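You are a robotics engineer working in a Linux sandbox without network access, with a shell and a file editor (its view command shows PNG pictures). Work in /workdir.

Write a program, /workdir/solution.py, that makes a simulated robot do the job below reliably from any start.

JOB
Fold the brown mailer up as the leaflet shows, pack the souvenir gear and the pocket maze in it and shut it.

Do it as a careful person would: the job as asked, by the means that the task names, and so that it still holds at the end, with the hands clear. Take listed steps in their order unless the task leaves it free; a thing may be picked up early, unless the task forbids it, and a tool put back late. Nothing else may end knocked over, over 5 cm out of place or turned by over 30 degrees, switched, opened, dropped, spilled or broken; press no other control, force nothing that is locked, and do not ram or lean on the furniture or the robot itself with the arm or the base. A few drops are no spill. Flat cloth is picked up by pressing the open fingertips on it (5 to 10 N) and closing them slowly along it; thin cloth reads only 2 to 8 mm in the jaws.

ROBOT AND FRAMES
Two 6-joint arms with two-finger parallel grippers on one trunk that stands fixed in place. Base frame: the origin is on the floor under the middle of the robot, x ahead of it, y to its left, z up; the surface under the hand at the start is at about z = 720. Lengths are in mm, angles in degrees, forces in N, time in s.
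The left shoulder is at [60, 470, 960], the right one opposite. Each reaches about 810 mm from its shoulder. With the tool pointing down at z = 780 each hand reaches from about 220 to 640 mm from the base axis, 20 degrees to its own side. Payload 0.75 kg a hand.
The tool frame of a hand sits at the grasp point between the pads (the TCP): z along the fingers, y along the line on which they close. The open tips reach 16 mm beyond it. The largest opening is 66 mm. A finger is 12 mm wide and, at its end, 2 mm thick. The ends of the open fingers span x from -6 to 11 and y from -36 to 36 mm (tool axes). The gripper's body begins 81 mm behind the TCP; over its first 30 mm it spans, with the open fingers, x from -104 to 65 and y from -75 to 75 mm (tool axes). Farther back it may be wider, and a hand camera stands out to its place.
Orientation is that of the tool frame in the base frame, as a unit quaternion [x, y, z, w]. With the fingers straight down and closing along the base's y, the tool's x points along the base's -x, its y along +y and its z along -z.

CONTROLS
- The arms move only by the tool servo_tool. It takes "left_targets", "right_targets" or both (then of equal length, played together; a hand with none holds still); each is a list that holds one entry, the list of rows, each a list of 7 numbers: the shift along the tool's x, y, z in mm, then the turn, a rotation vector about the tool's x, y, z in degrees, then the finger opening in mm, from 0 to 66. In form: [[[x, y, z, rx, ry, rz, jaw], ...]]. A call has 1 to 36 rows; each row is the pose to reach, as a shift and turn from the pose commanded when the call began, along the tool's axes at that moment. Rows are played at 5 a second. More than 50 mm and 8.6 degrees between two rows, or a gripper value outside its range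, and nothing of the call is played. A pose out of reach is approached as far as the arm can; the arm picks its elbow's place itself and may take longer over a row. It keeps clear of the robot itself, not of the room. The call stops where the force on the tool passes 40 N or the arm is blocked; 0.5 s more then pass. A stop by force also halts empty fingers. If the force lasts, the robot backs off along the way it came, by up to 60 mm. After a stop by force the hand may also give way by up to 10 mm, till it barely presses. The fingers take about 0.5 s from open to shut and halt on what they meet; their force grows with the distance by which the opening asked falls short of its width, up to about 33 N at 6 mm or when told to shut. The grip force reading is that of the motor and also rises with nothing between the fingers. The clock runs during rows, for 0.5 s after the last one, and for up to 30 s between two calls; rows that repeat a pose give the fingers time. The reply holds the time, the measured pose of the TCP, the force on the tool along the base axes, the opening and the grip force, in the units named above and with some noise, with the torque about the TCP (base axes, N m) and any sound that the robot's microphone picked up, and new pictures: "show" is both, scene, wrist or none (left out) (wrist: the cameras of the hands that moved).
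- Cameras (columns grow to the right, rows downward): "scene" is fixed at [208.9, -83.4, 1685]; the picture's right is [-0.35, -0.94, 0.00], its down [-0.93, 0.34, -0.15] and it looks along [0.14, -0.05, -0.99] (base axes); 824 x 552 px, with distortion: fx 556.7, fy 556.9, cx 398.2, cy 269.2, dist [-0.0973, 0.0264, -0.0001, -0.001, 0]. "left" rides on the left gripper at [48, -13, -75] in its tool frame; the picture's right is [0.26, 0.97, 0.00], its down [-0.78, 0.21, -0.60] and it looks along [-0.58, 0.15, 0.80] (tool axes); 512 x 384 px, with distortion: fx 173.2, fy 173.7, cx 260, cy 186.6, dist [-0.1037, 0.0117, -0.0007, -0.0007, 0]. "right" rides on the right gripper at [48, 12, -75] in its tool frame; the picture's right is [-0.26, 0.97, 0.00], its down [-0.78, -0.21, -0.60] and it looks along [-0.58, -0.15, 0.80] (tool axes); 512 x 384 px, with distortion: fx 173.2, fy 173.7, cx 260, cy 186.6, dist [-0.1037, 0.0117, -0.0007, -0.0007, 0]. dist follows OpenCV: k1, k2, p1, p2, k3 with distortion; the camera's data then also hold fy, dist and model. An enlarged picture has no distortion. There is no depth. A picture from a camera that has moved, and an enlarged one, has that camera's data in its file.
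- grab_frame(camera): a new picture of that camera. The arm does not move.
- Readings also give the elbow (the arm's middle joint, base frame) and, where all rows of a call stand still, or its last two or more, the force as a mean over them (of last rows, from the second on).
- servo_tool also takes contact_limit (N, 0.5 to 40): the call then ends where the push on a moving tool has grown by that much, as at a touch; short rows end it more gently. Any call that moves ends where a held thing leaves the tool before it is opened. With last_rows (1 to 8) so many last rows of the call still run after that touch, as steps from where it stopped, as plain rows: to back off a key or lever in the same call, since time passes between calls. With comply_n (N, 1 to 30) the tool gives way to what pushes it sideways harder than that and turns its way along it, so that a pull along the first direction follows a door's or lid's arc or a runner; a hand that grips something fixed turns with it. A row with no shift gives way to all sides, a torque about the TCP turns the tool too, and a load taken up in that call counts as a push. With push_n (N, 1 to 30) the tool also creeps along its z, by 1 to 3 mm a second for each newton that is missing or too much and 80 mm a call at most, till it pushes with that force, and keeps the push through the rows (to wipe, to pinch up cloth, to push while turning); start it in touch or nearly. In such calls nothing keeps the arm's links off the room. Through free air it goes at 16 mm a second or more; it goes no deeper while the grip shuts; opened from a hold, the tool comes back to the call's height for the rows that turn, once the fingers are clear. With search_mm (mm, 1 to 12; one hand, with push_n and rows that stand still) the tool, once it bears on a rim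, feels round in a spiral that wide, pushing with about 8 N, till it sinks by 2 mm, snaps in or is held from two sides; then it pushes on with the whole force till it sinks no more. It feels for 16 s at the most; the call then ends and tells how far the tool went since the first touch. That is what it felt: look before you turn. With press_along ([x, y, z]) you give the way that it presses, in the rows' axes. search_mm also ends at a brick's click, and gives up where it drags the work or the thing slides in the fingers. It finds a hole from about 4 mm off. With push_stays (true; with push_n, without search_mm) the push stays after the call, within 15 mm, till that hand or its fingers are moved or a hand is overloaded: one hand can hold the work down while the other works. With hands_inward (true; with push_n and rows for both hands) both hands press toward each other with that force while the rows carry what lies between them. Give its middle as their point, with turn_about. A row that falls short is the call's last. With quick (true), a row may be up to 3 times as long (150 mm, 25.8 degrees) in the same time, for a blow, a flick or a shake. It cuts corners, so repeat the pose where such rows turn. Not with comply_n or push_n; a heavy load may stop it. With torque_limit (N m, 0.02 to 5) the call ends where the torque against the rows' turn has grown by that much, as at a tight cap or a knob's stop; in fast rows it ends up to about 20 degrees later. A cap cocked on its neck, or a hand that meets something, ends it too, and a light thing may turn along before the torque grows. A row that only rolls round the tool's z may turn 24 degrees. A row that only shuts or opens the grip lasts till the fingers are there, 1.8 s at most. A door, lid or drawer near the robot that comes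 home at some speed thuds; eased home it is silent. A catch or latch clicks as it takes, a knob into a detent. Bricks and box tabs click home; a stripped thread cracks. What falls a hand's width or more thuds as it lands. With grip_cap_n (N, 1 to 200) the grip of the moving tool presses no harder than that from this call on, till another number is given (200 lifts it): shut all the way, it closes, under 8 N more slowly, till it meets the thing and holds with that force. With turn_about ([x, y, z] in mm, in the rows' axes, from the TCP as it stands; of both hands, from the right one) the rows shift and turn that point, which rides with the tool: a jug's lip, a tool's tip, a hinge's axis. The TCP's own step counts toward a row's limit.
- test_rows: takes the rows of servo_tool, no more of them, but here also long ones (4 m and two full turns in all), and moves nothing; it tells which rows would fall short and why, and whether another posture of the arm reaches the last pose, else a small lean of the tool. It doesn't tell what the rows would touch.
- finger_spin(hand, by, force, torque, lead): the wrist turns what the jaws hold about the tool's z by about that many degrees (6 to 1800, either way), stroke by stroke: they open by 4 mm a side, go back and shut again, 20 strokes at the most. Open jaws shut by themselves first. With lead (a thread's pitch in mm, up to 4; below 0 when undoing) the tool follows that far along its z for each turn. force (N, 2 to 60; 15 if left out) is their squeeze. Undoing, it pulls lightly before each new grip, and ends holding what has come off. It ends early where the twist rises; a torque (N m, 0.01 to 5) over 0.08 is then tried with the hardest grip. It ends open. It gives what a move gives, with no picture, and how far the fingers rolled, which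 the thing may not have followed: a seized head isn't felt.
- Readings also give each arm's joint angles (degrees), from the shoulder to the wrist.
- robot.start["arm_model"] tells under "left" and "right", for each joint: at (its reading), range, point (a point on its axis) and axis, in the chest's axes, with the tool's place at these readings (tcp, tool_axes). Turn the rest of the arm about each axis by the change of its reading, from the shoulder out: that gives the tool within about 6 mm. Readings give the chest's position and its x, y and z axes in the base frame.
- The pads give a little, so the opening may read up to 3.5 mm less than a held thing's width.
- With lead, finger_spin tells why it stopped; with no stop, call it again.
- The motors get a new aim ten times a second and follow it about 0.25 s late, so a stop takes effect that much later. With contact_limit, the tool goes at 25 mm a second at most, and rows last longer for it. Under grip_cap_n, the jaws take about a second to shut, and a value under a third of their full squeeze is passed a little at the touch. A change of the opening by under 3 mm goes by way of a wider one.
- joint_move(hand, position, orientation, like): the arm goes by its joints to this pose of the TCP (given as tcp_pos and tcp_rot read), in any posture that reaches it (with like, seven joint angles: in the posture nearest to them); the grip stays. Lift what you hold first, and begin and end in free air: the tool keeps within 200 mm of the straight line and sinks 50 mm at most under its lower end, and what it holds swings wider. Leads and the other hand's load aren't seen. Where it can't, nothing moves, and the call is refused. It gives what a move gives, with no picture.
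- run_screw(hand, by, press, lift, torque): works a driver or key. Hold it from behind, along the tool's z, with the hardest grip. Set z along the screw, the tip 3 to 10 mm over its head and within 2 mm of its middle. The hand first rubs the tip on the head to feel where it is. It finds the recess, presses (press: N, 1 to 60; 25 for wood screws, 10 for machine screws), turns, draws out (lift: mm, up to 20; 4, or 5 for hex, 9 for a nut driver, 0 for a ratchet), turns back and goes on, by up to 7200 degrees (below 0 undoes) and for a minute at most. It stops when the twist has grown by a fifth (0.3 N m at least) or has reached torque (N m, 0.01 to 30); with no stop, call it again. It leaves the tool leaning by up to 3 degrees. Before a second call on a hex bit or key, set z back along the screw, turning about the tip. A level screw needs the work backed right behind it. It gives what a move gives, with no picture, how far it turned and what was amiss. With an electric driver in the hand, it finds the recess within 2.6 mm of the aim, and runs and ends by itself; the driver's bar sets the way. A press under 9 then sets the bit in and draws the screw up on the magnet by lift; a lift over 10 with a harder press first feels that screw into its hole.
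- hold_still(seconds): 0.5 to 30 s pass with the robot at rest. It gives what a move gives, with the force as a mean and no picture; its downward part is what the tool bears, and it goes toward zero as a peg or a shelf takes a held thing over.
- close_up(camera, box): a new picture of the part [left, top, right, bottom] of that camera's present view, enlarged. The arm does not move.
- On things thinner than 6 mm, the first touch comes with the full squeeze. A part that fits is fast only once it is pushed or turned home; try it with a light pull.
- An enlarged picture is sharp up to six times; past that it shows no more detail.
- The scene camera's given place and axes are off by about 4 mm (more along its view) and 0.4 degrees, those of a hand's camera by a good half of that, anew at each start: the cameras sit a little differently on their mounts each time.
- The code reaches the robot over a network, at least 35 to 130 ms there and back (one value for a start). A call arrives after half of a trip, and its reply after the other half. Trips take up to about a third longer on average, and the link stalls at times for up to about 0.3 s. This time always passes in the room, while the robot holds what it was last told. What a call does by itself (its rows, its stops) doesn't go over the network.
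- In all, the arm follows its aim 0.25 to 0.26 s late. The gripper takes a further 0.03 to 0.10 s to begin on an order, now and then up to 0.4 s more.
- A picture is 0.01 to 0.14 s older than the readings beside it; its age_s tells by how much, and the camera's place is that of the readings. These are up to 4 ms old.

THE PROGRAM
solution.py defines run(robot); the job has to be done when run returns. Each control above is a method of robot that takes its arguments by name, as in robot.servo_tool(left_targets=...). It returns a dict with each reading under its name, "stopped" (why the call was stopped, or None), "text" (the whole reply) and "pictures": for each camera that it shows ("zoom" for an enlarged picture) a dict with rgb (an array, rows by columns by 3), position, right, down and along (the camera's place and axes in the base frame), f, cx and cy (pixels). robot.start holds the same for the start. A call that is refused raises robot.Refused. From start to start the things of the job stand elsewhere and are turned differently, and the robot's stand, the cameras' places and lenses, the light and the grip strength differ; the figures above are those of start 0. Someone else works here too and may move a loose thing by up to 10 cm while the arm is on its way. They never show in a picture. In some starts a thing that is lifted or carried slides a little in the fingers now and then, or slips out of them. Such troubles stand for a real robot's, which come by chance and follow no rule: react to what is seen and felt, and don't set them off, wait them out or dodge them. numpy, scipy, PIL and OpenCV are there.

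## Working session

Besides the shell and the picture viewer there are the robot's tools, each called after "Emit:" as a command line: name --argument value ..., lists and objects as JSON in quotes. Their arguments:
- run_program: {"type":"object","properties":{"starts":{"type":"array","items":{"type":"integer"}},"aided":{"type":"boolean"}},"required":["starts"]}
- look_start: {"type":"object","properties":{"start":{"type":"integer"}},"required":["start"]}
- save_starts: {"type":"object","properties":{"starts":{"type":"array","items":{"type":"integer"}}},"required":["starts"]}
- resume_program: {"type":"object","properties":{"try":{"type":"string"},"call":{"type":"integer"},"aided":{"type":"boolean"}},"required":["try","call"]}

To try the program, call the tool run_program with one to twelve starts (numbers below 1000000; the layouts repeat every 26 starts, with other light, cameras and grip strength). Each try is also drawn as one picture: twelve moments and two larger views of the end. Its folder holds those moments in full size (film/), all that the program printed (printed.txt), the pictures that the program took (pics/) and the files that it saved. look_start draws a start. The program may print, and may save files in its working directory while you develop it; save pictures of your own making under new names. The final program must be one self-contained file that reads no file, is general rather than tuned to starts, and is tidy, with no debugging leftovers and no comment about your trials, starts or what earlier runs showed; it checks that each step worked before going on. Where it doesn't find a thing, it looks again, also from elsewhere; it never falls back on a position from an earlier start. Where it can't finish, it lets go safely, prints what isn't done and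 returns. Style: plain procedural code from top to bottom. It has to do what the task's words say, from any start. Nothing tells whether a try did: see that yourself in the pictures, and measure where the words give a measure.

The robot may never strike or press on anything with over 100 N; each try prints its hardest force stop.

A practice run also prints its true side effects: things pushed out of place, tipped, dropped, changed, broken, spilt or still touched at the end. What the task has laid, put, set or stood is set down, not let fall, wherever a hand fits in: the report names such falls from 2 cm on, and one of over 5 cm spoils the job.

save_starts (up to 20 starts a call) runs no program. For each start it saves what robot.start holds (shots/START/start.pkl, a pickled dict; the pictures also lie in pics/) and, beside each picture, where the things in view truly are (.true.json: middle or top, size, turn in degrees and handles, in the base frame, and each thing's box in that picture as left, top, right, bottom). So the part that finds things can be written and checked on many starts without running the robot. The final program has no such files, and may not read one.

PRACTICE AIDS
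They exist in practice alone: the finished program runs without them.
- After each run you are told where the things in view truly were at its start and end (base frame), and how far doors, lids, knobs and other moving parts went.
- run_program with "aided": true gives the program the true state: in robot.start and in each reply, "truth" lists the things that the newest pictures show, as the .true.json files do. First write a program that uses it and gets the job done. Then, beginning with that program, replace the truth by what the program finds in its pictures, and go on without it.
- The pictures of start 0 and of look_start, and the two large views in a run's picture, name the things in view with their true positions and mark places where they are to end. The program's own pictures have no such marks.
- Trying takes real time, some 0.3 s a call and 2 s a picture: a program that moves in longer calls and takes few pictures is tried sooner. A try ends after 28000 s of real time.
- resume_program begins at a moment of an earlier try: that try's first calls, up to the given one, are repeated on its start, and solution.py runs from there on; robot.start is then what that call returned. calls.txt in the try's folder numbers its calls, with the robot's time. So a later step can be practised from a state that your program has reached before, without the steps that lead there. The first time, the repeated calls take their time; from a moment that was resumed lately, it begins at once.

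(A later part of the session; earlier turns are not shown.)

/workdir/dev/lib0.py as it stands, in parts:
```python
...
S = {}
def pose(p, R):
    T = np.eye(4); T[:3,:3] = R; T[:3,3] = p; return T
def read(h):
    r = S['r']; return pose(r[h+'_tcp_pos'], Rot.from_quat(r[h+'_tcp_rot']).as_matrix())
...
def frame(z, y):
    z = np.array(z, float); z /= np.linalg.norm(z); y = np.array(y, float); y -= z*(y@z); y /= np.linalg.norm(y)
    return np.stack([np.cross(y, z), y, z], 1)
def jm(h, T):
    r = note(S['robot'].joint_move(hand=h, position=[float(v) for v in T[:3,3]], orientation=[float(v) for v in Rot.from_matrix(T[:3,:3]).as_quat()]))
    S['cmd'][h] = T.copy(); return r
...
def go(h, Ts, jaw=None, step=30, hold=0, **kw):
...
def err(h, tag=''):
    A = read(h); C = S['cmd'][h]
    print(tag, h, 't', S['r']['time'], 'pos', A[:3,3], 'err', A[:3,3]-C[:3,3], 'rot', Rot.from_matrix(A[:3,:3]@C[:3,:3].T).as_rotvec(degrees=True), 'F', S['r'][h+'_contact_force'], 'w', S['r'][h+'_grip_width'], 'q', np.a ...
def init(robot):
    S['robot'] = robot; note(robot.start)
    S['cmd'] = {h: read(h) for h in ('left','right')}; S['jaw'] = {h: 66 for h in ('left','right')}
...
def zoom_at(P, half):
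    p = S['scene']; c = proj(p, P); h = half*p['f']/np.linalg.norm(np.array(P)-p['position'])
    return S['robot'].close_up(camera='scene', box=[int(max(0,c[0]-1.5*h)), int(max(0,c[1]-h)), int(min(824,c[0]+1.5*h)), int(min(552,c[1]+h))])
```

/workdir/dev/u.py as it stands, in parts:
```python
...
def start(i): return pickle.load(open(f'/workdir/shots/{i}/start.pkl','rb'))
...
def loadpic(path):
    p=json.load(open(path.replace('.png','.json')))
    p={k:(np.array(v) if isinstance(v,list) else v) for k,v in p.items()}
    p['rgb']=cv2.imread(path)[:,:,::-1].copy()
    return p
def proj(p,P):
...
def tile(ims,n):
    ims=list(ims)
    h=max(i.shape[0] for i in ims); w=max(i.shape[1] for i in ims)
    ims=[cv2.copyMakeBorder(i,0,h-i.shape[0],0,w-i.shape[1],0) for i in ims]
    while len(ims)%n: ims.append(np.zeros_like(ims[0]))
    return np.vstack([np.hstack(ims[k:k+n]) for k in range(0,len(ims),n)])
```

Emit:
run_program --starts '[8]' --aided true

```text
start 8: the program ran to its end; ended at 33 s after 33 calls; force stops 0; side effects: none; picture: runs/004_start8/film.png
truly, at the start (base frame, mm): brown mailer middle [320.0, 51.0, 721.0], turned -80.0 degrees; souvenir gear middle [447.0, -124.0, 728.0], turned 79.0 degrees; brown mailer inside top [324.0, 51.0, 723.0], turned -80.0 degrees; pocket maze middle [601.0, -73.0, 728.0], turned 18.0 degrees; brown mailer right inner wall middle [351.0, -130.0, 721.0], turned to 0.0 degrees (shut 90.0, open 0.0); brown mailer right wall top middle [345.0, -98.0, 721.0], turned to 0.0 degrees (shut 90.0, open 0.0); brown mailer right outer wall middle [340.0, -66.0, 721.0], turned to -0.0 degrees (shut 90.0, open 0.0); brown mailer right back ear middle [418.0, -42.0, 721.0], turned to 0.0 degrees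 (shut 90.0, open 0.0); brown mailer right front ear middle [259.0, -69.0, 721.0], turned to -0.0 degrees (shut 90.0, open 0.0); brown mailer right lid wing middle [497.0, -19.0, 721.0], turned to 0.0 degrees (shut 90.0, open 0.0); brown mailer left outer wall middle [301.0, 167.0, 721.0], turned to -0.0 degrees (shut 90.0, open 0.0); brown mailer back wall middle [401.0, 64.0, 721.0], turned to -0.0 degrees (shut 90.0, open 0.0); brown mailer left back ear middle [382.0, 171.0, 721.0], turned to 0.0 degrees (shut 90.0, open 0.0); brown mailer left wall top middle [295.0, 200.0, 721.0], turned to 0.0 degrees (shut 90.0, open 0.0); brown mailer front wall middle [240.0, 37.0, 721.0], turned to -0.0 degrees (shut 90.0, open 0.0); brown mailer left front ear middle [223.0, 144.0, 721.0], turned to -0.0 degrees (shut 90.0, open 0.0)
truly, at the end (base frame, mm): brown mailer middle [320.0, 51.0, 721.0], turned -80.0 degrees; souvenir gear middle [447.0, -124.0, 728.0], turned 79.0 degrees; brown mailer inside top [324.0, 51.0, 723.0], turned -80.0 degrees; pocket maze middle [601.0, -73.0, 728.0], turned 18.0 degrees; brown mailer back wall middle [401.0, 64.0, 721.0], turned to -0.0 degrees (shut 90.0, open 0.0); brown mailer right back ear middle [418.0, -42.0, 721.0], turned to 0.0 degrees (shut 90.0, open 0.0); brown mailer left back ear middle [382.0, 171.0, 721.0], turned to 0.0 degrees (shut 90.0, open 0.0); brown mailer front wall middle [240.0, 37.0, 721.0], turned to -0.0 degrees (shut 90.0, open 0.0); brown mailer right outer wall middle [340.0, -66.0, 721.0], turned to -0.0 degrees (shut 90.0, open 0.0); brown mailer lid middle [480.0, 78.0, 721.0], turned to -0.0 degrees (shut 90.0, open 0.0); brown mailer left outer wall middle [301.0, 167.0, 721.0], turned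 to -0.0 degrees (shut 90.0, open 0.0); brown mailer right wall top middle [345.0, -98.0, 721.0], turned to 0.0 degrees (shut 90.0, open 0.0); brown mailer right lid wing middle [497.0, -19.0, 721.0], turned to 0.0 degrees (shut 90.0, open 0.0); brown mailer left wall top middle [295.0, 200.0, 721.0], turned to 0.0 degrees (shut 90.0, open 0.0); brown mailer left lid wing middle [464.0, 175.0, 721.0], turned to 0.0 degrees (shut 90.0, open 0.0); brown mailer right front ear middle [259.0, -69.0, 721.0], turned to -0.0 degrees (shut 90.0, open 0.0)
truly, parts that move: brown mailer right inner wall turns from 90 (shut) to 0 (open) degrees: 0 at the start, 0 to 0 on the way, 0 at the end; brown mailer right wall top turns from 90 (shut) to 0 (open) degrees: 0 at the start, 0 to 0 on the way, 0 at the end; brown mailer right outer wall turns from 90 (shut) to 0 (open) degrees: -0 at the start, -0 to -0 on the way, -0 at the end; brown mailer right back ear turns from 90 (shut) to 0 (open) degrees: 0 at the start, 0 to 0 on the way, 0 at the end; brown mailer right front ear turns from 90 (shut) to 0 (open) degrees: -0 at the start, -0 to -0 on the way, -0 at the end; brown mailer right lid wing turns from 90 (shut) to 0 (open) degrees: 0 at the start, 0 to 0 on the way, 0 at the end; brown mailer left outer wall turns from 90 (shut) to 0 (open) degrees: -0 at the start, -0 to -0 on the way, -0 at the end; brown mailer back wall turns from 90 (shut) to 0 (open) degrees: -0 at the start, -0 to -0 on the way, -0 at the end
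-7.2, 10.0, -0.5] w 66.0 q [55.  39.   0.  73.3  0.1 68.5 54.9]
[-2, 0, 0] left t 10.7 pos [352.1  52.3 842.2] err [-1.9  2.3 -7.8] rot [0.6 0.5 0. ] F [-3.3, 4.8, 0.8] w 66.0 q [55.  39.   0.  73.2  0.1 68.6 54.9]
[-2, 0, 0] left t 11.5 pos [352.1  52.4 842. ] err [ 0.1  2.4 -8. ] rot [0.6 0.5 0. ] F [2.3, -2.7, 1.1] w 66.0 q [55.  39.   0.  73.3  0.1 68.5 54.9]
[-2, 0, 0] left t 12.3 pos [350.4  52.9 840.7] err [ 0.4  2.9 -9.3] rot [ 0.8  0.7 -0.1] F [2.7, -5.4, 1.7] w 66.0 q [55.1 39.   0.  73.6  0.1 68.5 55. ]
[0, 2, 0] left t 13.1 pos [348.7  54.7 837.8] err [ -1.3   2.7 -12.2] rot [ 1.1  0.9 -0.1] F [4.9, -5.4, 0.7] w 66.0 q [55.2 39.   0.  74.2  0.1 68.3 55. ]
[0, 2, 0] left t 13.9 pos [347.5  56.5 835.4] err [ -2.5   2.5 -14.6] rot [ 1.4  1.  -0.1] F [5.2, -7.5, -0.1] w 66.0 q [55.2 39.   0.  74.7  0.1 68.  55. ]
[0, 2, 0] left t 14.7 pos [346.1  59.1 832.3] err [ -3.9   3.1 -17.7] rot [1.7 1.3 0. ] F [6.0, -8.2, -0.8] w 66.0 q [55.1 39.   0.  75.4  0.1 67.8 55. ]
[0, -2, 0] left t 15.5 pos [346.1  59.1 832.3] err [ -3.9   5.1 -17.7] rot [1.7 1.3 0. ] F [1.7, -1.2, -1.5] w 66.0 q [55.1 39.   0.  75.4  0.1 67.8 55. ]
[0, -2, 0] left t 16.3 pos [346.7  58.4 833.3] err [ -3.3   6.4 -16.7] rot [1.6 1.1 0. ] F [-3.2, 5.9, -2.8] w 66.0 q [55.1 39.   0.  75.3  0.1 67.8 55. ]
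[0, -2, 0] left t 17.1 pos [347.2  56.  835.6] err [ -2.8   6.  -14.4] rot [ 1.3  1.  -0.1] F [-4.1, 6.6, -1.9] w 66.0 q [55.2 39.   0.  74.7  0.1 68.  55. ]
 left t 18.6 pos [347.3  55.6 836.1] err [ -2.7   5.6 -13.9] rot [ 1.3  1.  -0.1] F [-3.3, 5.7, -2.3] w 66.0 q [55.2 39.   0.  74.6  0.1 68.  55. ]
 left t 20.4 pos [347.7  54.5 838.3] err [ -2.3   4.5 -11.7] rot [1.2 0.9 0.6] F [-0.7, 1.1, 0.8] w 66.0 q [55.3 39.   0.  74.2  0.  68.4 10.8]
 left t 22.3 pos [347.8  54.3 838.4] err [ -2.2   4.3 -11.6] rot [1.1 0.8 0.4] F [-2.1, 2.6, 0.9] w 66.0 q [ 55.3  39.    0.   74.1   0.   68.4 -34.3]
 left t 24.3 pos [347.9  54.1 838.5] err [ -2.1   4.1 -11.5] rot [1.2 0.7 0. ] F [-1.4, 2.4, 0.3] w 0.0 q [ 55.3  39.    0.   74.1   0.   68.4 -34.8]
 left t 27.4 pos [348.6  53.2 839.7] err [ -1.4   3.2 -10.3] rot [ 1.1  0.7 -0.3] F [-3.9, 4.5, -0.5] w 0.0 q [55.3 39.   0.  73.8  0.  68.6 54.9]
 left t 29.3 pos [349.4  49.8 797.7] err [-0.6 -0.2 -2.3] rot [ 0.7 -0.3 -0.5] F [1.0, -2.5, 3.1] w 0.0 q [ 44.1  33.9   0.  107.6  82.5  30.5 -28.5]
 left t 32.5 pos [349.   50.3 797.4] err [-1.   0.3 -2.6] rot [0.2 0.1 0. ] F [-0.8, -0.9, 3.4] w 0.0 q [  44.    34.     0.   108.    84.    30.7 -119.3]
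```

```bash
cd /workdir; cut -c1-170 runs/004_start8/printed.txt | head -60; ls runs/004_start8/pics | grep png | tr '\n' ' '; cd dev; python3 -c "
from u import *
f=sorted(glob.glob('../runs/004_start8/pics/*zoom*.png'))
cv2.imwrite('../pics/a.png',tile([cv2.imread(x) for x in f[:6]],2))
"
```

```text
time: 1.6
left_tcp_pos: [337.7, 108.0, 1027.9]
left_tcp_rot: [0.001, 1.0, 0.004, -0.003]
left_contact_force: [-1.0, 1.8, -2.6]
left_moment: [-0.12, -0.04, 0.02]
left_grip_width: 66.0
left_grip_force: 0.1
left_joint angles: [52.5, 20.0, 0.0, 68.8, 0.0, 91.9, 52.4]
left_elbow: [156.9, 342.8, 1221.1]
right_tcp_pos: [329.7, -328.9, 942.8]
right_tcp_rot: [0.001, 1.0, -0.007, -0.014]
right_contact_force: [6.6, 4.2, 1.1]
right_moment: [-0.07, 0.2, -0.01]
right_grip_width: 66.0
right_grip_force: 0.0
right_joint angles: [27.6, -4.4, 0.0, 118.3, 0.0, 67.9, 27.6]
right_elbow: [90.9, -453.5, 1263.7]
chest position: [0.1, 0.0, 960.0]
chest axes: [[1.0, 0.0, 0.0], [0.0, 1.0, 0.0], [0.0, 0.0, 1.0]]
 right t 1.6 pos [ 329.7 -328.9  942.8] err [-0.3  1.1 -7.2] rot [-0.8  1.6 -0.1] F [6.6, 4.2, 1.1] w 66.0 q [ 27.6  -4.4   0.  118.3   0.   67.9  27.6]
 left t 2.9 pos [348.8 149.5 900. ] err [-1.2 -0.5  0. ] rot [ 0.2  0.2 -0.2] F [1.6, -1.9, 3.7] w 66.0 q [47.9 20.   0.  94.   0.1 66.3 47.6]
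time: 4.3
left_tcp_pos: [348.9, 55.5, 844.2]
left_tcp_rot: [0.001, 1.0, 0.005, -0.004]
left_contact_force: [-5.9, 9.6, 0.5]
left_moment: [-0.16, -0.1, -0.06]
left_grip_width: 66.0
left_grip_force: 0.0
left_joint angles: [55.1, 37.9, 0.0, 74.9, 0.1, 68.0, 54.9]
left_elbow: [193.6, 280.5, 1161.6]
right_tcp_pos: [328.8, -329.7, 942.2]
right_tcp_rot: [0.001, 1.0, -0.007, -0.014]
right_contact_force: [5.7, 3.1, 0.1]
right_moment: [-0.09, 0.19, -0.01]
right_grip_width: 66.0
right_grip_force: 0.0
right_joint angles: [27.5, -4.6, 0.0, 118.5, 0.0, 67.9, 27.6]
right_elbow: [90.8, -454.3, 1265.5]
left joints allow a turn about the tool's z of: [230.0, -120.0]
chest position: [0.1, 0.0, 960.0]
chest axes: [[1.0, 0.0, 0.0], [0.0, 1.0, 0.0], [0.0, 0.0, 1.0]]
 left t 4.3 pos [348.9  55.5 844.2] err [-1.1  5.5 -5.8] rot [ 0.6  0.5 -0.1] F [-5.9, 9.6, 0.5] w 66.0 q [55.1 37.9  0.  74.9  0.1 68.  54.9]
[0, 0, -5] left t 5.2 pos [349.2  53.8 841.4] err [-0.8  3.8 -3.6] rot [ 0.6  0.5 -0.1] F [-1.6, 3.1, 1.4] w 66.0 q [55.2 38.4  0.  74.5  0.1 67.8 55. ]
[0, 0, -5] left t 6.0 pos [349.9  52.8 836.9] err [-0.1  2.8 -3.1] rot [ 0.3  0.3 -0.1] F [0.1, 1.2, 2.3] w 66.0 q [55.2 38.9  0.  74.5  0.1 67.2 55. ]
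[0, 0, 5] left t 6.8 pos [349.8  52.9 836.4] err [-0.2  2.9 -8.6] rot [ 0.5  0.3 -0.1] F [-1.4, 1.5, 1.2] w 66.0 q [55.2 39.   0.  74.5  0.1 67.2 55. ]
[0, 0, 5] left t 7.6 pos [348.   55.1 836.5] err [ -2.    5.1 -13.5] rot [ 1.   0.9 -0.1] F [-4.0, 6.3, -1.1] w 66.0 q [55.2 39.   0.  74.5  0.1 68.  55. ]
[2, 0, 0] left t 8.4 pos [348.8  54.2 838.2] err [ -3.2   4.2 -11.8] rot [ 1.   0.8 -0.1] F [-5.1, 7.5, -0.9] w 66.0 q [55.2 39.   0.  74.2  0.1 68.2 55. ]
[2, 0, 0] left t 9.2 pos [349.7  52.9 840.2] err [-4.3  2.9 -9.8] rot [ 0.9  0.7 -0.1] F [-4.8, 5.7, 0.2] w 66.0 q [55.2 39.   0.  73.7  0.1 68.4 55. ]
[2, 0, 0] left t 9.9 pos [351.9  52.5 841.9] err [-4.1  2.5 -8.1] rot [0.6 0.5 0. ] F [-7.2, 10.0, -0.5] w 66.0 q [55.  39.   0.  73.3  0.1 68.5 54.9]
[-2, 0, 0] left t 10.7 pos [352.1  52.3 842.2] err [-1.9  2.3 -7.8] rot [0.6 0.5 0. ] F [-3.3, 4.8, 0.8] w 66.0 q [55.  39.   0.  73.2  0.1 68.6 54.9]
[-2, 0, 0] left t 11.5 pos [352.1  52.4 842. ] err [ 0.1  2.4 -8. ] rot [0.6 0.5 0. ] F [2.3, -2.7, 1.1] w 66.0 q [55.  39.   0.  73.3  0.1 68.5 54.9]
[-2, 0, 0] left t 12.3 pos [350.4  52.9 840.7] err [ 0.4  2.9 -9.3] rot [ 0.8  0.7 -0.1] F [2.7, -5.4, 1.7] w 66.0 q [55.1 39.   0.  73.6  0.1 68.5 55. ]
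[0, 2, 0] left t 13.1 pos [348.7  54.7 837.8] err [ -1.3   2.7 -12.2] rot [ 1.1  0.9 -0.1] F [4.9, -5.4, 0.7] w 66.0 q [55.2 39.   0.  74.2  0.1 68.3 55. ]
[0, 2, 0] left t 13.9 pos [347.5  56.5 835.4] err [ -2.5   2.5 -14.6] rot [ 1.4  1.  -0.1] F [5.2, -7.5, -0.1] w 66.0 q [55.2 39.   0.  74.7  0.1 68.  55. ]
[0, 2, 0] left t 14.7 pos [346.1  59.1 832.3] err [ -3.9   3.1 -17.7] rot [1.7 1.3 0. ] F [6.0, -8.2, -0.8] w 66.0 q [55.1 39.   0.  75.4  0.1 67.8 55. ]
[0, -2, 0] left t 15.5 pos [346.1  59.1 832.3] err [ -3.9   5.1 -17.7] rot [1.7 1.3 0. ] F [1.7, -1.2, -1.5] w 66.0 q [55.1 39.   0.  75.4  0.1 67.8 55. ]
[0, -2, 0] left t 16.3 pos [346.7  58.4 833.3] err [ -3.3   6.4 -16.7] rot [1.6 1.1 0. ] F [-3.2, 5.9, -2.8] w 66.0 q [55.1 39.   0.  75.3  0.1 67.8 55. ]
[0, -2, 0] left t 17.1 pos [347.2  56.  835.6] err [ -2.8   6.  -14.4] rot [ 1.3  1.  -0.1] F [-4.1, 6.6, -1.9] w 66.0 q [55.2 39.   0.  74.7  0.1 68.  55. ]
 left t 18.6 pos [347.3  55.6 836.1] err [ -2.7   5.6 -13.9] rot [ 1.3  1.  -0.1] F [-3.3, 5.7, -2.3] w 66.0 q [55.2 39.   0.  74.6  0.1 68.  55. ]
 left t 20.4 pos [347.7  54.5 838.3] err [ -2.3   4.5 -11.7] rot [1.2 0.9 0.6] F [-0.7, 1.1, 0.8] w 66.0 q [55.3 39.   0.  74.2  0.  68.4 10.8]
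000_left.png 000_right.png 000_scene.png 003_left.png 004_zoom.png 025_left.png 026_zoom.png 027_left.png 029_zoom.png 030_left.png 031_zoom.png 032_left.png 033_zoom.png 035_left.png 036_zoom.png 037_left.png 038_zoom.png 
```

View /workdir/pics/a.png

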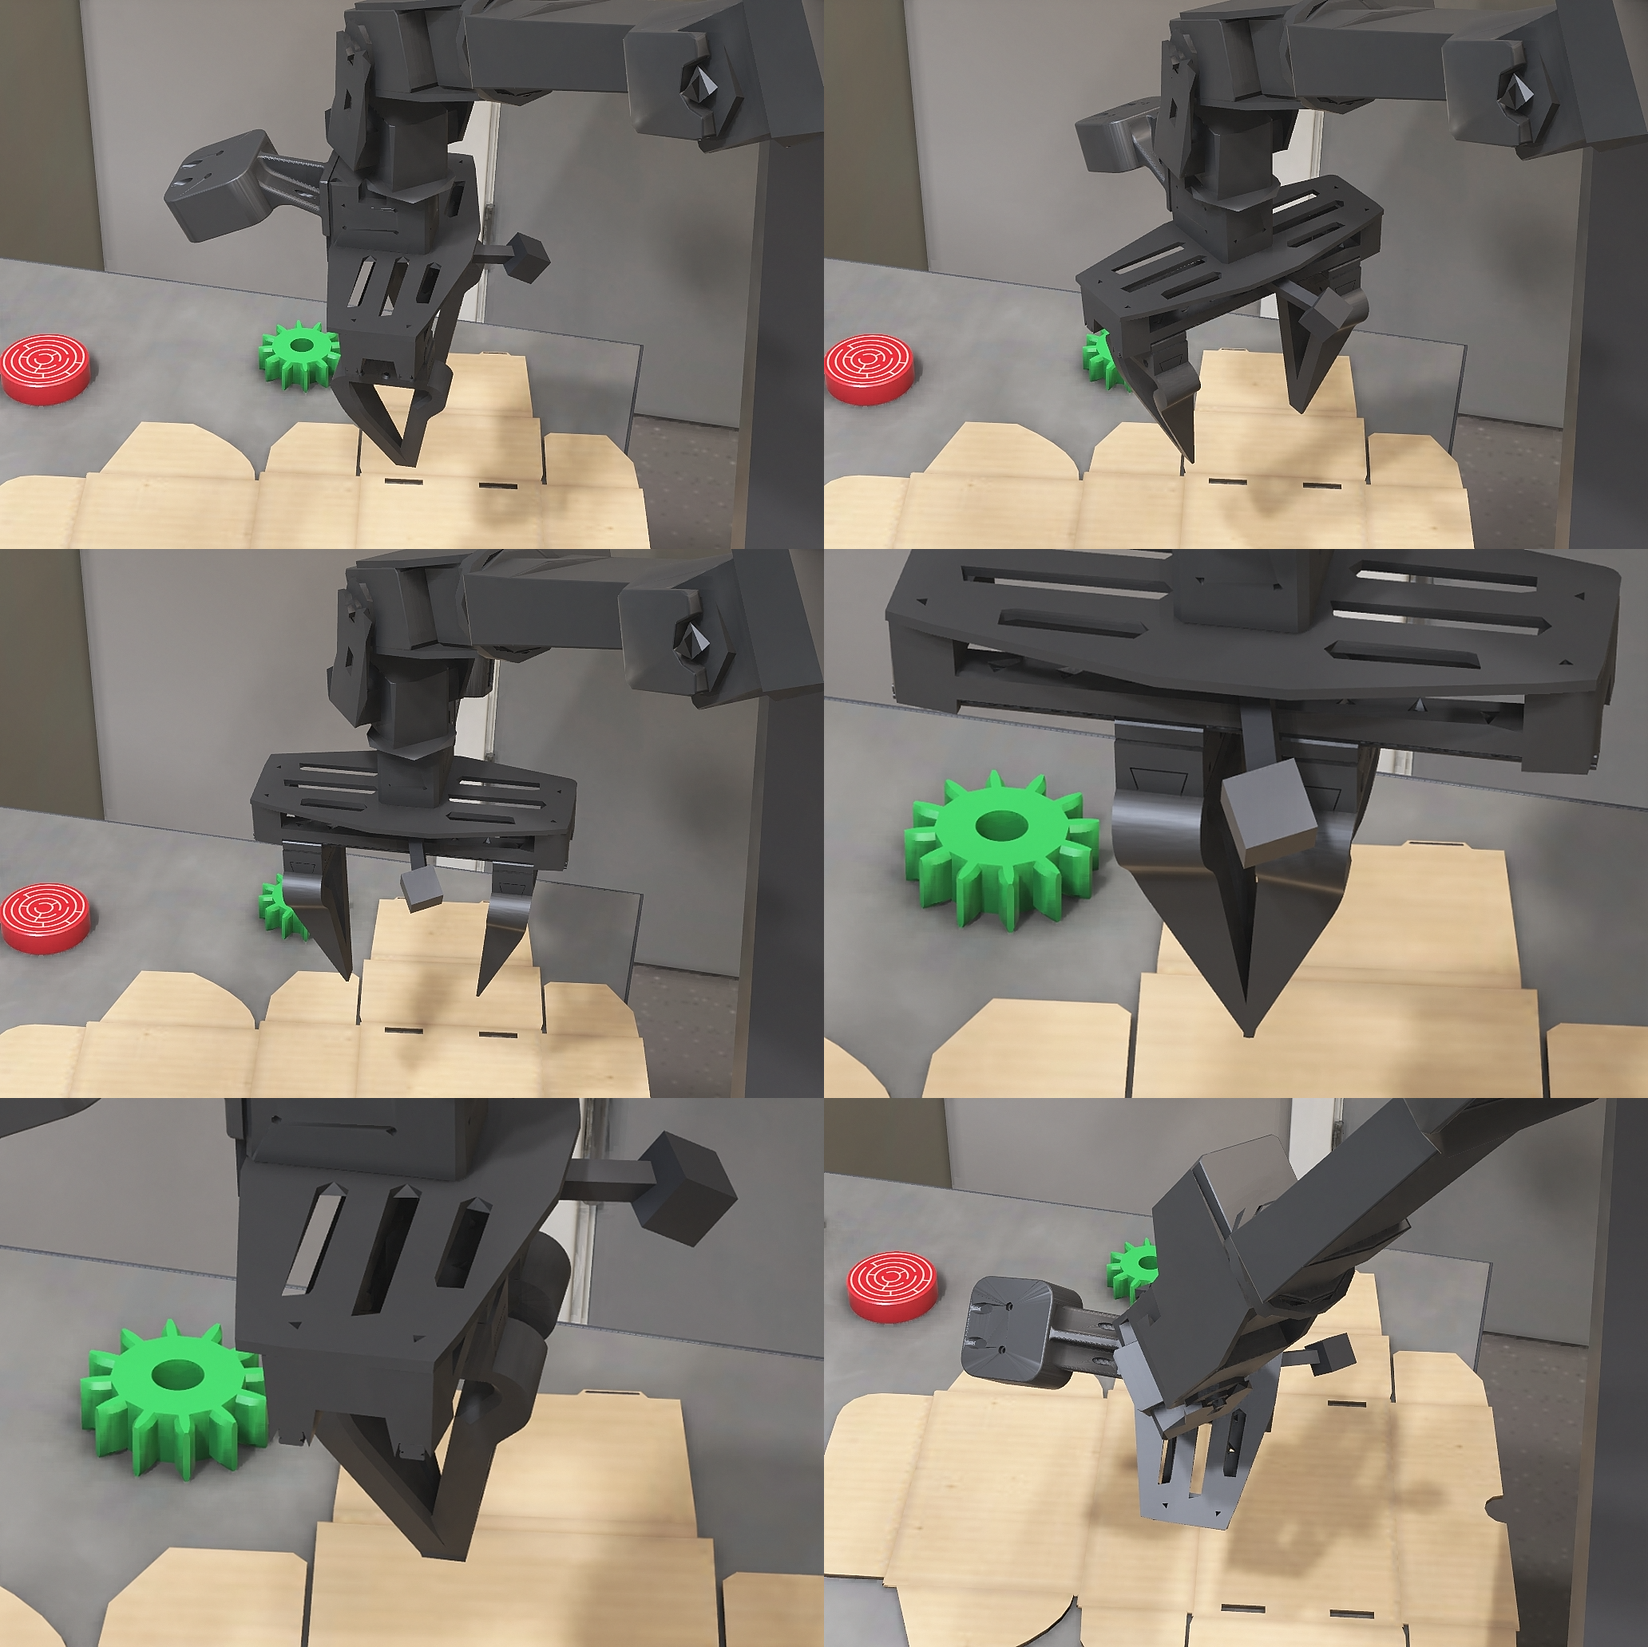

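```bash
cd /workdir; cat > dev/e2.py <<'EOF'
def run(robot):
    init(robot); S['scene']=robot.start['pictures']['scene']
    D = frame([0,0,-1],[0,1,0])
    jm('right', pose([330,-430,950], D)); jm('left', pose([330,430,950], D))
    m=[t for t in robot.start['truth'] if t['name']=='brown mailer'][0]
    a=np.radians(m['yaw']); R=Rot.from_euler('z',a).as_matrix(); c=np.array(m['centre'])
    zoom_at(c+R@[0,70,0],260)
    for u,v in ((-130,0),(0,0),(130,0),(-60,190),(60,190)):
        zoom_at(c+R@[u,v,0],125)
EOF
cat dev/lib0.py dev/e2.py > solution.py
```

```text
(no output)
```

Emit:
run_program --starts '[11]' --aided true

```text
start 11: the program ran to its end; ended at 4 s after 8 calls; force stops 0; side effects: none; picture: runs/005_start11/film.png
truly, at the start (base frame, mm): brown mailer middle [365.0, 141.0, 721.0], turned -97.0 degrees; souvenir gear middle [373.0, -141.0, 728.0], turned 166.0 degrees; brown mailer inside top [369.0, 141.0, 723.0], turned -97.0 degrees; pocket maze middle [608.0, -125.0, 728.0], turned -67.0 degrees; brown mailer right inner wall middle [343.0, -40.0, 721.0], turned to 0.0 degrees (shut 90.0, open 0.0); brown mailer right wall top middle [347.0, -8.0, 721.0], turned to 0.0 degrees (shut 90.0, open 0.0); brown mailer right outer wall middle [351.0, 24.0, 721.0], turned to -0.0 degrees (shut 90.0, open 0.0); brown mailer left outer wall middle [379.0, 258.0, 721.0], turned to -0.0 degrees (shut 90.0, open 0.0); brown mailer right back ear middle [432.0, 24.0, 721.0], turned to 0.0 degrees (shut 90.0, open 0.0); brown mailer right front ear middle [272.0, 44.0, 721.0], turned to -0.0 degrees (shut 90.0, open 0.0); brown mailer left wall top middle [383.0, 291.0, 721.0], turned to 0.0 degrees (shut 90.0, open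 0.0); brown mailer left front ear middle [298.0, 258.0, 721.0], turned to -0.0 degrees (shut 90.0, open 0.0); brown mailer left back ear middle [458.0, 239.0, 721.0], turned to 0.0 degrees (shut 90.0, open 0.0); brown mailer front wall middle [284.0, 151.0, 721.0], turned to 0.0 degrees (shut 90.0, open 0.0); brown mailer back wall middle [446.0, 131.0, 721.0], turned to -0.0 degrees (shut 90.0, open 0.0); brown mailer left inner wall middle [387.0, 323.0, 721.0], turned to 0.0 degrees (shut 90.0, open 0.0)
truly, at the end (base frame, mm): brown mailer middle [365.0, 141.0, 721.0], turned -97.0 degrees; souvenir gear middle [373.0, -141.0, 728.0], turned 166.0 degrees; brown mailer inside top [369.0, 141.0, 723.0], turned -97.0 degrees; pocket maze middle [608.0, -125.0, 728.0], turned -67.0 degrees; brown mailer left inner wall middle [387.0, 323.0, 721.0], turned to 0.0 degrees (shut 90.0, open 0.0); brown mailer left wall top middle [383.0, 291.0, 721.0], turned to 0.0 degrees (shut 90.0, open 0.0); purple lead middle [343.0, 605.0, 723.0]; purple plug middle [450.0, 568.0, 728.0], turned -90.0 degrees; brown mailer left front ear middle [298.0, 258.0, 721.0], turned to -0.0 degrees (shut 90.0, open 0.0); brown mailer left outer wall middle [379.0, 258.0, 721.0], turned to -0.0 degrees (shut 90.0, open 0.0); brown mailer left back ear middle [458.0, 239.0, 721.0], turned to 0.0 degrees (shut 90.0, open 0.0); purple plug middle [450.0, 642.0, 728.0], turned -90.0 degrees; brown mailer front wall middle [284.0, 151.0, 721.0], turned to 0.0 degrees (shut 90.0, open 0.0); blue plug middle [450.0, 703.0, 728.0], turned -90.0 degrees; brown mailer left lid wing middle [538.0, 219.0, 721.0], turned to 0.0 degrees (shut 90.0, open 0.0); brown mailer back wall middle [446.0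, 131.0, 721.0], turned to -0.0 degrees (shut 90.0, open 0.0)
truly, parts that move: brown mailer right inner wall turns from 90 (shut) to 0 (open) degrees: 0 at the start, 0 to 0 on the way, 0 at the end; brown mailer right wall top turns from 90 (shut) to 0 (open) degrees: 0 at the start, 0 to 0 on the way, 0 at the end; brown mailer right outer wall turns from 90 (shut) to 0 (open) degrees: -0 at the start, -0 to -0 on the way, -0 at the end; brown mailer left outer wall turns from 90 (shut) to 0 (open) degrees: -0 at the start, -0 to -0 on the way, -0 at the end; brown mailer right back ear turns from 90 (shut) to 0 (open) degrees: 0 at the start, 0 to 0 on the way, 0 at the end; brown mailer right front ear turns from 90 (shut) to 0 (open) degrees: -0 at the start, -0 to -0 on the way, -0 at the end; brown mailer left wall top turns from 90 (shut) to 0 (open) degrees: 0 at the start, 0 to 0 on the way, 0 at the end; brown mailer left front ear turns from 90 (shut) to 0 (open) degrees: -0 at the start, -0 to -0 on the way, -0 at the end
```

```bash
cd /workdir/dev; cat > t1.py <<'EOF'
from u import *
from scipy.optimize import least_squares
f=sorted(glob.glob('../runs/005_start11/pics/*zoom*.png'))
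ps=[loadpic(x) for x in f]
def rect(p,c,a,u0,u1,v0,v1,s):
    U,V=np.meshgrid(np.arange(u0,u1,s),np.arange(v1,v0,-s))
    P=np.stack([c[0]+U*np.cos(a)-V*np.sin(a),c[1]+U*np.sin(a)+V*np.cos(a),np.full_like(U,722.5)],-1)
    uv=proj(p,P).astype(np.float32)
    return cv2.remap(p['rgb'],uv[...,0],uv[...,1],cv2.INTER_CUBIC)
def mos(c,a,u0,u1,v0,v1,s):
    im=rect(ps[0],c,a,u0,u1,v0,v1,s)
    for p in ps[1:]:
        j=rect(p,c,a,u0,u1,v0,v1,s); m=cv2.erode((j.sum(2)>0).astype(np.uint8),np.ones((9,9)))>0; im[m]=j[m]
    return im
def mask(c,a):
    im=mos(c,a,-230,230.1,-130,280,0.5).astype(float)
    return np.clip((im[...,0]-im[...,2]-10)/20,0,1)
c=np.array([365.,141]);a=np.radians(-97)
def res(x):
    m=cv2.GaussianBlur(mask(c+x[0]*np.array([np.cos(a),np.sin(a)]),a+np.radians(x[1])),(0,0),2)
    return (m-m[:,::-1])[::4,::4].ravel()
r=least_squares(res,[0.5,0.1],diff_step=None,x_scale=1,jac=lambda x:np.stack([(res(x+d)-res(x-d))/(2*np.abs(d).sum()) for d in (np.array([.3,0]),np.array([0,.1]))],1),max_nfev=12)
print(r.x)
c=c+r.x[0]*np.array([np.cos(a),np.sin(a)]);a+=np.radians(r.x[1])
s=0.25
im=mos(c,a,-20,230,-130,280,s)[:,:,::-1].copy()
for u in range(-20,230,10):
    x=int((u+20)/s); ov=im.copy(); cv2.line(ov,(x,0),(x,5000),(255,0,0),1); im=cv2.addWeighted(im,.75,ov,.25,0); cv2.putText(im,str(u),(x-10,12),0,.38,(0,255,255),1)
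for v in range(-130,280,10):
    y=int((280-v)/s); ov=im.copy(); cv2.line(ov,(0,y),(5000,y),(255,0,0),1); im=cv2.addWeighted(im,.75,ov,.25,0); cv2.putText(im,str(v),(0,y+4),0,.38,(0,255,255),1)
cv2.imwrite('../pics/a.png',im)
im=mos(c,a,-230,230,-130,280,s).astype(float)
m=((im[...,0]-im[...,2])>22).astype(np.uint8)
cs,_=cv2.findContours(m,cv2.RETR_LIST,cv2.CHAIN_APPROX_NONE)
for k in cs:
    if 300<cv2.contourArea(k) :
        q=cv2.approxPolyDP(k,3,True)[:,0]*s; q=np.stack([q[:,0]-230,280-q[:,1]],1)
        print(len(q),q.round(1).tolist())
EOF
python3 t1.py
```

```text
[ 3.94874533 -0.14344773]
6 [[80.8, -12.8], [83.8, -13.8], [83.0, -34.5], [79.8, -34.0], [79.5, -18.5], [79.8, -13.2]]
5 [[-83.2, -12.8], [-80.0, -13.5], [-80.5, -34.5], [-83.2, -34.2], [-83.8, -32.5]]
4 [[80.0, 42.2], [83.8, 41.5], [83.2, 20.8], [79.5, 21.8]]
5 [[-83.2, 42.2], [-79.8, 41.2], [-79.8, 21.5], [-81.2, 20.5], [-83.8, 21.0]]
5 [[86.2, 58.0], [87.0, 59.5], [129.0, 58.8], [94.5, 58.5], [89.2, 57.0]]
115 [[59.5, 268.8], [50.2, 270.8], [-50.2, 270.5], [-59.0, 268.8], [-66.5, 263.5], [-71.0, 256.2], [-72.5, 249.0], [-72.2, 218.8], [-77.5, 217.0], [-77.8, 211.2], [-125.5, 194.0], [-127.2, 191.8], [-127.2, 162.0], [-125.2, 157.8], [-111.2, 138.2], [-101.5, 128.5], [-92.8, 122.2], [-84.0, 118.8], [-78.5, 118.0], [-77.8, 116.8], [-84.5, 116.2], [-86.8, 113.5], [-108.8, 112.0], [-132.8, 98.2], [-133.5, 64.0], [-128.0, 59.2], [-87.0, 59.5], [-85.5, 57.5], [-89.8, 56.8], [-94.5, 58.2], [-147.2, 58.2], [-149.0, 53.8], [-210.8, 50.8], [-211.2, 42.5], [-214.2, 39.8], [-214.2, 23.5], [-211.2, 20.8], [-211.2, -12.8], [-214.2, -15.5], [-214.5, -19.8], [-214.2, -31.8], [-211.5, -34.2], [-210.8, -43.2], [-149.0, -46.5], [-147.2, -50.8], [-94.2, -50.8], [-89.5, -49.5], [-86.2, -50.2], [-86.2, -51.8], [-130.0, -52.0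], [-134.0, -57.2], [-134.0, -89.0], [-132.8, -90.8], [-108.2, -104.5], [-86.8, -106.0], [-84.8, -108.2], [-11.2, -108.0], [-9.2, -102.5], [-5.0, -98.5], [-0.8, -97.2], [5.2, -98.8], [8.8, -102.2], [10.2, -107.5], [12.0, -108.2], [85.2, -108.2], [87.2, -106.0], [108.5, -104.5], [133.2, -90.2], [133.5, -56.0], [128.2, -51.5], [87.0, -51.8], [86.5, -50.2], [90.0, -49.5], [103.0, -50.8], [147.8, -50.8], [149.8, -46.2], [211.0, -43.2], [211.2, -34.8], [214.5, -31.2], [214.5, -16.5], [211.5, -13.0], [211.2, 3.2], [211.5, 21.0], [214.5, 23.5], [214.5, 39.2], [211.5, 42.2], [211.2, 51.0], [150.2, 54.0], [148.8, 55.0], [148.8, 57.5], [147.0, 58.5], [130.0, 58.5], [133.8, 64.0], [133.5, 97.8], [108.2, 112.5], [87.0, 113.8], [85.0, 116.2], [78.5, 117.2], [79.0, 118.2], [86.0, 119.5], [93.0, 122.5], [102.2, 128.8], [110.5, 136.8], [120.5, 150.0], [127.5, 162.0], [127.5, 192.2], [124.0, 195.0], [79.0, 211.2], [78.5, 217.0], [77.0, 218.2], [74.2, 218.2], [73.0, 219.8], [73.0, 249.0], [71.5, 256.5], [66.8, 263.8]]
6 [[204.0, 280.0], [206.5, 271.8], [213.5, 258.8], [220.8, 252.2], [229.8, 248.8], [229.8, 280.0]]
```

View /workdir/pics/a.png

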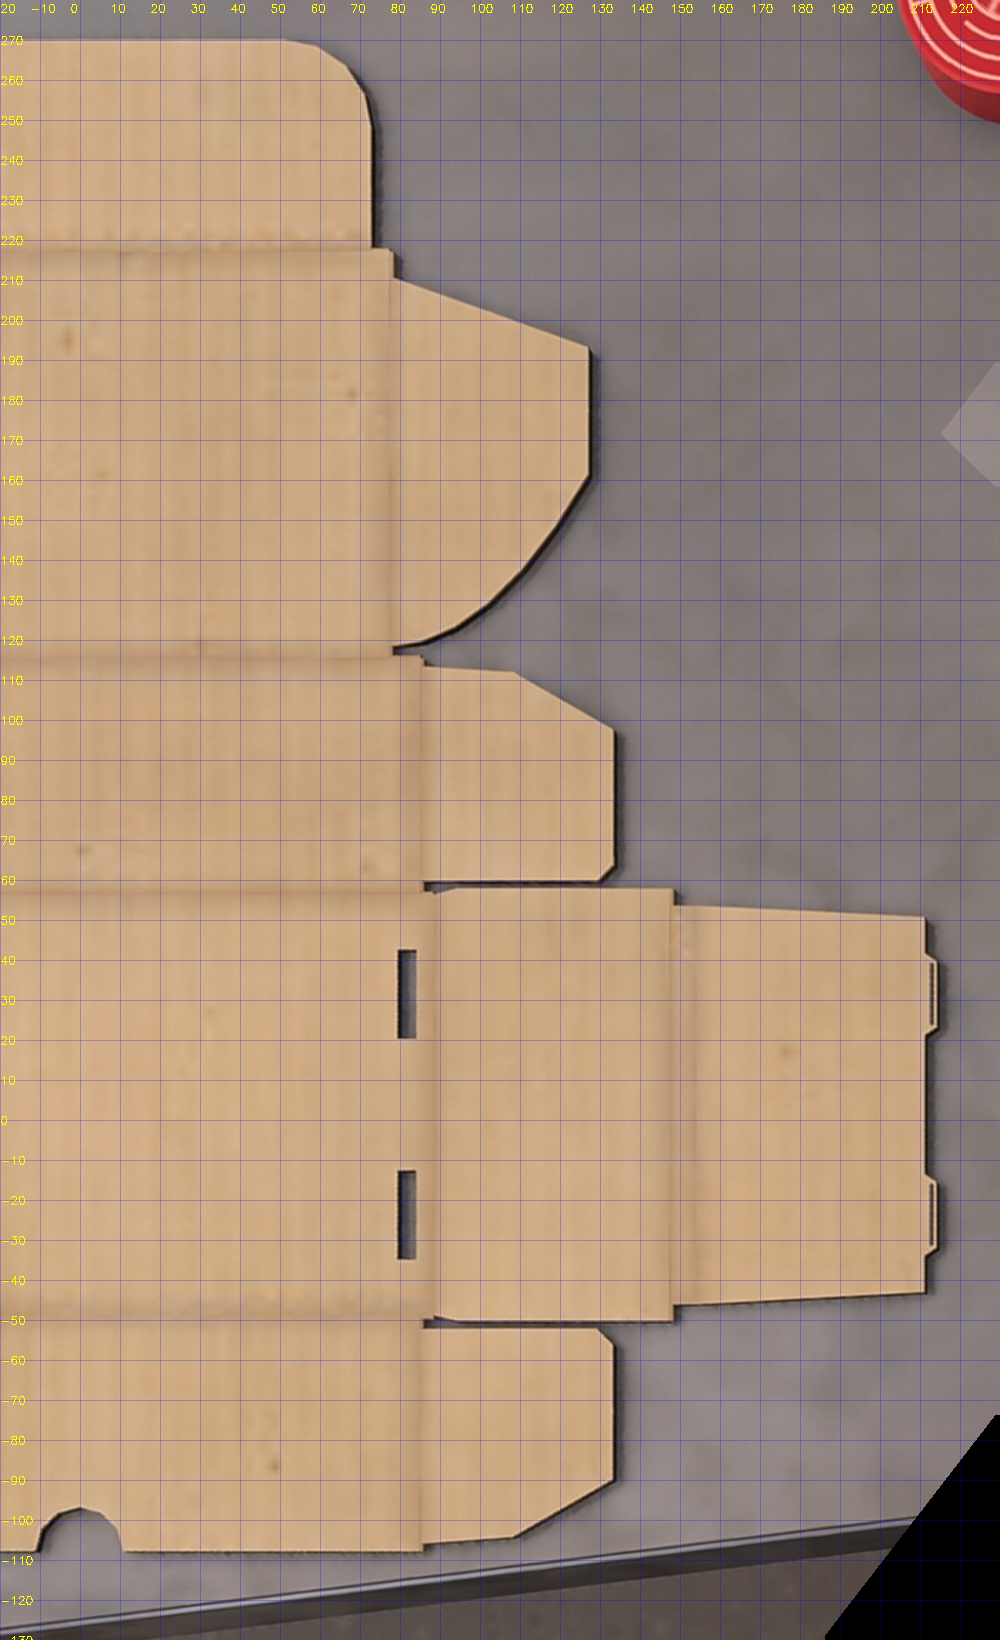

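```bash
cd /workdir; cat >> dev/lib0.py <<'EOF'
def tip(P, R, off=(2.5,0,16)):
    return pose(np.array(P,float)-R@np.array(off,float), R)
def truth(tag=''):
    r=S['robot'].grab_frame(camera='scene')
    d={t['name'].replace('brown mailer ',''):t for t in r['truth']}
    m=d.get('brown mailer',{})
    print(tag,'TRUTH',m.get('centre'),m.get('yaw'),m.get('tilt'),{k:v['now'] for k,v in d.items() if 'now' in v and abs(v['now'])>0.5})
    return d
def mframe(robot):
    m=[t for t in robot.start['truth'] if t['name']=='brown mailer'][0]
    return pose([m['centre'][0],m['centre'][1],720],Rot.from_euler('z',m['yaw'],degrees=True).as_matrix())
def sd(a): return np.sin(np.radians(a))
def cd(a): return np.cos(np.radians(a))
EOF
cat > dev/e3.py <<'EOF'
def run(robot):
    init(robot); S['scene']=robot.start['pictures']['scene']
    M=mframe(robot)
    RR=frame([-sd(35),0,-cd(35)],[-1,0,0])
    RL=frame([sd(30),0,-cd(30)],[-1,0,0])
    go('left',M@tip([-232,0,100],RL,(2.5,33,16)),jaw=66); err('left')
    go('right',M@tip([40,0,100],RR),jaw=0); err('right')
    go('right',M@tip([40,0,20],RR),step=15); err('right')
    go('right',M@tip([40,0,-8],RR),step=5); err('right')
    go('left',M@tip([-232,0,20],RL,(2.5,33,16)),step=15,show='wrist'); err('left')
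    go('left',M@tip([-232,0,-3],RL,(2.5,33,16)),step=5,show='wrist'); err('left')
    for u,w in ((-220,-3),(-210,-3),(-200,-3),(-195,0),(-195,8),(-190,16),(-185,24),(-175,35)):
        go('left',M@tip([u,0,w],RL,(2.5,33,16)),step=3,show='wrist'); err('left',str((u,w))); print((np.linalg.inv(M)@read('left')@[2.5,33,16,1])[:3])
        zoom_at((M@[-190,0,10,1])[:3],70); truth()
EOF
cat dev/lib0.py dev/e3.py > solution.py
```

```text
(no output)
```

Emit:
run_program --starts '[8]' --aided true

```text
start 8: the program ran to its end; ended at 28 s after 30 calls; force stops 5, the hardest at 51 N; side effects: mailer is still touched; picture: runs/006_start8/film.png
truly, at the start (base frame, mm): brown mailer middle [320.0, 51.0, 721.0], turned -80.0 degrees; souvenir gear middle [447.0, -124.0, 728.0], turned 79.0 degrees; brown mailer inside top [324.0, 51.0, 723.0], turned -80.0 degrees; pocket maze middle [601.0, -73.0, 728.0], turned 18.0 degrees; brown mailer right inner wall middle [351.0, -130.0, 721.0], turned to 0.0 degrees (shut 90.0, open 0.0); brown mailer right wall top middle [345.0, -98.0, 721.0], turned to 0.0 degrees (shut 90.0, open 0.0); brown mailer right outer wall middle [340.0, -66.0, 721.0], turned to -0.0 degrees (shut 90.0, open 0.0); brown mailer right back ear middle [418.0, -42.0, 721.0], turned to 0.0 degrees (shut 90.0, open 0.0); brown mailer right front ear middle [259.0, -69.0, 721.0], turned to -0.0 degrees (shut 90.0, open 0.0); brown mailer right lid wing middle [497.0, -19.0, 721.0], turned to 0.0 degrees (shut 90.0, open 0.0); brown mailer left outer wall middle [301.0, 167.0, 721.0], turned to -0.0 degrees (shut 90.0, open 0.0); brown mailer back wall middle [401.0, 64.0, 721.0], turned to -0.0 degrees (shut 90.0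, open 0.0); brown mailer left back ear middle [382.0, 171.0, 721.0], turned to 0.0 degrees (shut 90.0, open 0.0); brown mailer left wall top middle [295.0, 200.0, 721.0], turned to 0.0 degrees (shut 90.0, open 0.0); brown mailer front wall middle [240.0, 37.0, 721.0], turned to -0.0 degrees (shut 90.0, open 0.0); brown mailer left front ear middle [223.0, 144.0, 721.0], turned to -0.0 degrees (shut 90.0, open 0.0)
truly, at the end (base frame, mm): brown mailer middle [324.0, 56.0, 721.0], turned -81.0 degrees; souvenir gear middle [447.0, -124.0, 728.0], turned 79.0 degrees; brown mailer inside top [328.0, 57.0, 723.0], turned -81.0 degrees; pocket maze middle [601.0, -73.0, 728.0], turned 18.0 degrees; brown mailer left wall top middle [299.0, 205.0, 722.0], turned to -0.0 degrees (shut 90.0, open 0.0); brown mailer left inner wall middle [294.0, 237.0, 722.0], turned to -0.0 degrees (shut 90.0, open 0.0); brown mailer right outer wall middle [343.0, -60.0, 722.0], turned to 0.0 degrees (shut 90.0, open 0.0); brown mailer left outer wall middle [304.0, 173.0, 722.0], turned to 0.0 degrees (shut 90.0, open 0.0); brown mailer front wall middle [243.0, 43.0, 722.0], turned to 0.0 degrees (shut 90.0, open 0.0); brown mailer back wall middle [405.0, 70.0, 721.0], turned to -0.0 degrees (shut 90.0, open 0.0); brown mailer right front ear middle [262.0, -64.0, 722.0], turned to 0.0 degrees (shut 90.0, open 0.0); brown mailer right back ear middle [421.0, -37.0, 722.0], turned to 0.0 degrees (shut 90.0, open 0.0); brown mailer right wall top middle [348.0, -93.0, 722.0], turned to -0.0 degrees (shut 90.0, open 0.0); brown mailer left front ear middle [226.0, 149.0, 722.0], turned to -0.0 degrees (shut 90.0, open 0.0); brown mailer left back ear middle [385.0, 176.0, 722.0],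 turned to 0.0 degrees (shut 90.0, open 0.0); brown mailer right inner wall middle [354.0, -124.0, 722.0], turned to -0.0 degrees (shut 90.0, open 0.0)
truly, parts that move: brown mailer right inner wall turns from 90 (shut) to 0 (open) degrees: 0 at the start, 0 to 0 on the way, -0 at the end; brown mailer right wall top turns from 90 (shut) to 0 (open) degrees: 0 at the start, 0 to 0 on the way, -0 at the end; brown mailer right outer wall turns from 90 (shut) to 0 (open) degrees: -0 at the start, -0 to -0 on the way, 0 at the end; brown mailer right back ear turns from 90 (shut) to 0 (open) degrees: 0 at the start, 0 to 0 on the way, 0 at the end; brown mailer right front ear turns from 90 (shut) to 0 (open) degrees: -0 at the start, -0 to -0 on the way, 0 at the end; brown mailer right lid wing turns from 90 (shut) to 0 (open) degrees: 0 at the start, 0 to 0 on the way, 0 at the end; brown mailer left outer wall turns from 90 (shut) to 0 (open) degrees: -0 at the start, -0 to 0.1 on the way, 0 at the end; brown mailer back wall turns from 90 (shut) to 0 (open) degrees: -0 at the start, -0 to -0 on the way, -0 at the end
e on the tool passed its limit at 47 N (the readings are from after the stop); the commanded pose is now the measured one
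(-220, -3) left t 13.0 pos [286.9 257.8 751.6] err [0. 0. 0.] rot [0. 0. 0.] F [-1.7, 2.0, 9.0] w 65.7 q [ 28.9  21.8   0.  144.5 105.1  23.3 -62.4]
[-230.     0.4    1.3]
 TRUTH [323.0, 56.0, 721.0] -81.0 0 {}
STOP stopped in row 5 (left hand): the force on the tool passed its limit at 51 N (the readings are from after the stop); the commanded pose is now the measured one
(-210, -3) left t 14.8 pos [287.2 257.7 751.5] err [0. 0. 0.] rot [0. 0. 0.] F [0.0, 1.7, 9.1] w 65.7 q [ 29.1  21.7   0.  144.5 105.1  22.9 -61.8]
[-230.     0.5    1.3]
 TRUTH [323.0, 56.0, 721.0] -81.0 0 {}
STOP stopped in row 6 (left hand): the force on the tool passed its limit at 50 N (the readings are from after the stop); the commanded pose is now the measured one
(-200, -3) left t 16.5 pos [287.5 257.6 751.3] err [0. 0. 0.] rot [0. 0. 0.] F [-0.5, 2.0, 9.2] w 65.7 q [ 29.4  21.6   0.  144.4 105.1  22.4 -61. ]
[-230.     0.5    1.2]
 TRUTH [324.0, 56.0, 721.0] -81.0 0 {}
STOP stopped in row 6 (left hand): the force on the tool passed its limit at 51 N (the readings are from after the stop); the commanded pose is now the measured one
(-195, 0) left t 18.5 pos [287.8 257.3 750.9] err [0. 0. 0.] rot [0. 0. 0.] F [-1.5, 1.6, 10.3] w 65.8 q [ 29.9  21.5   0.  144.1 103.9  21.5 -59.1]
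[-230.1    0.7    1.1]
 TRUTH [324.0, 56.0, 721.0] -81.0 0 {}
STOP stopped in row 8 (left hand): the force on the tool passed its limit at 41 N (the readings are from after the stop); the commanded pose is now the measured one
(-195, 8) left t 20.9 pos [289.7 253.  751.8] err [0. 0. 0.] rot [0. 0. 0.] F [2.9, -2.0, -0.8] w 66.0 q [ 30.9  21.4   0.  143.2 102.   20.5 -56.4]
[-225.8    2.     2.2]
 TRUTH [324.0, 56.0, 721.0] -81.0 0 {}
(-190, 16) left t 24.3 pos [287.1 226.2 757.5] err [-5.9  7.9 -8.9] rot [1.3 1.2 0.3] F [-0.8, 2.1, -3.8] w 66.0 q [ 35.   21.4   0.  140.1  95.7  20.4 -46.9]
[-199.6   -5.1    7.7]
 TRUTH [324.0, 56.0, 721.0] -81.0 0 {}
(-185, 24) left t 25.9 pos [286.6 221.6 765.1] err [-7.3  8.2 -9.3] rot [1.2 1.4 0.2] F [0.4, 1.8, -4.1] w 66.0 q [ 35.8  19.9   0.  139.6  90.6  20.2 -40.7]
[-195.1   -6.5   15.3]
 TRUTH [324.0, 56.0, 721.0] -81.0 0 {}
(-175, 35) left t 27.8 pos [289.3 211.8 774.4] err [ -6.3   8.3 -11. ] rot [1.3 1.5 0.1] F [0.1, 1.4, -5.0] w 66.0 q [ 37.2  18.6   0.  138.   83.4  19.8 -31.8]
[-185.1   -5.5   24.7]
 TRUTH [324.0, 56.0, 721.0] -81.0 0 {}
```

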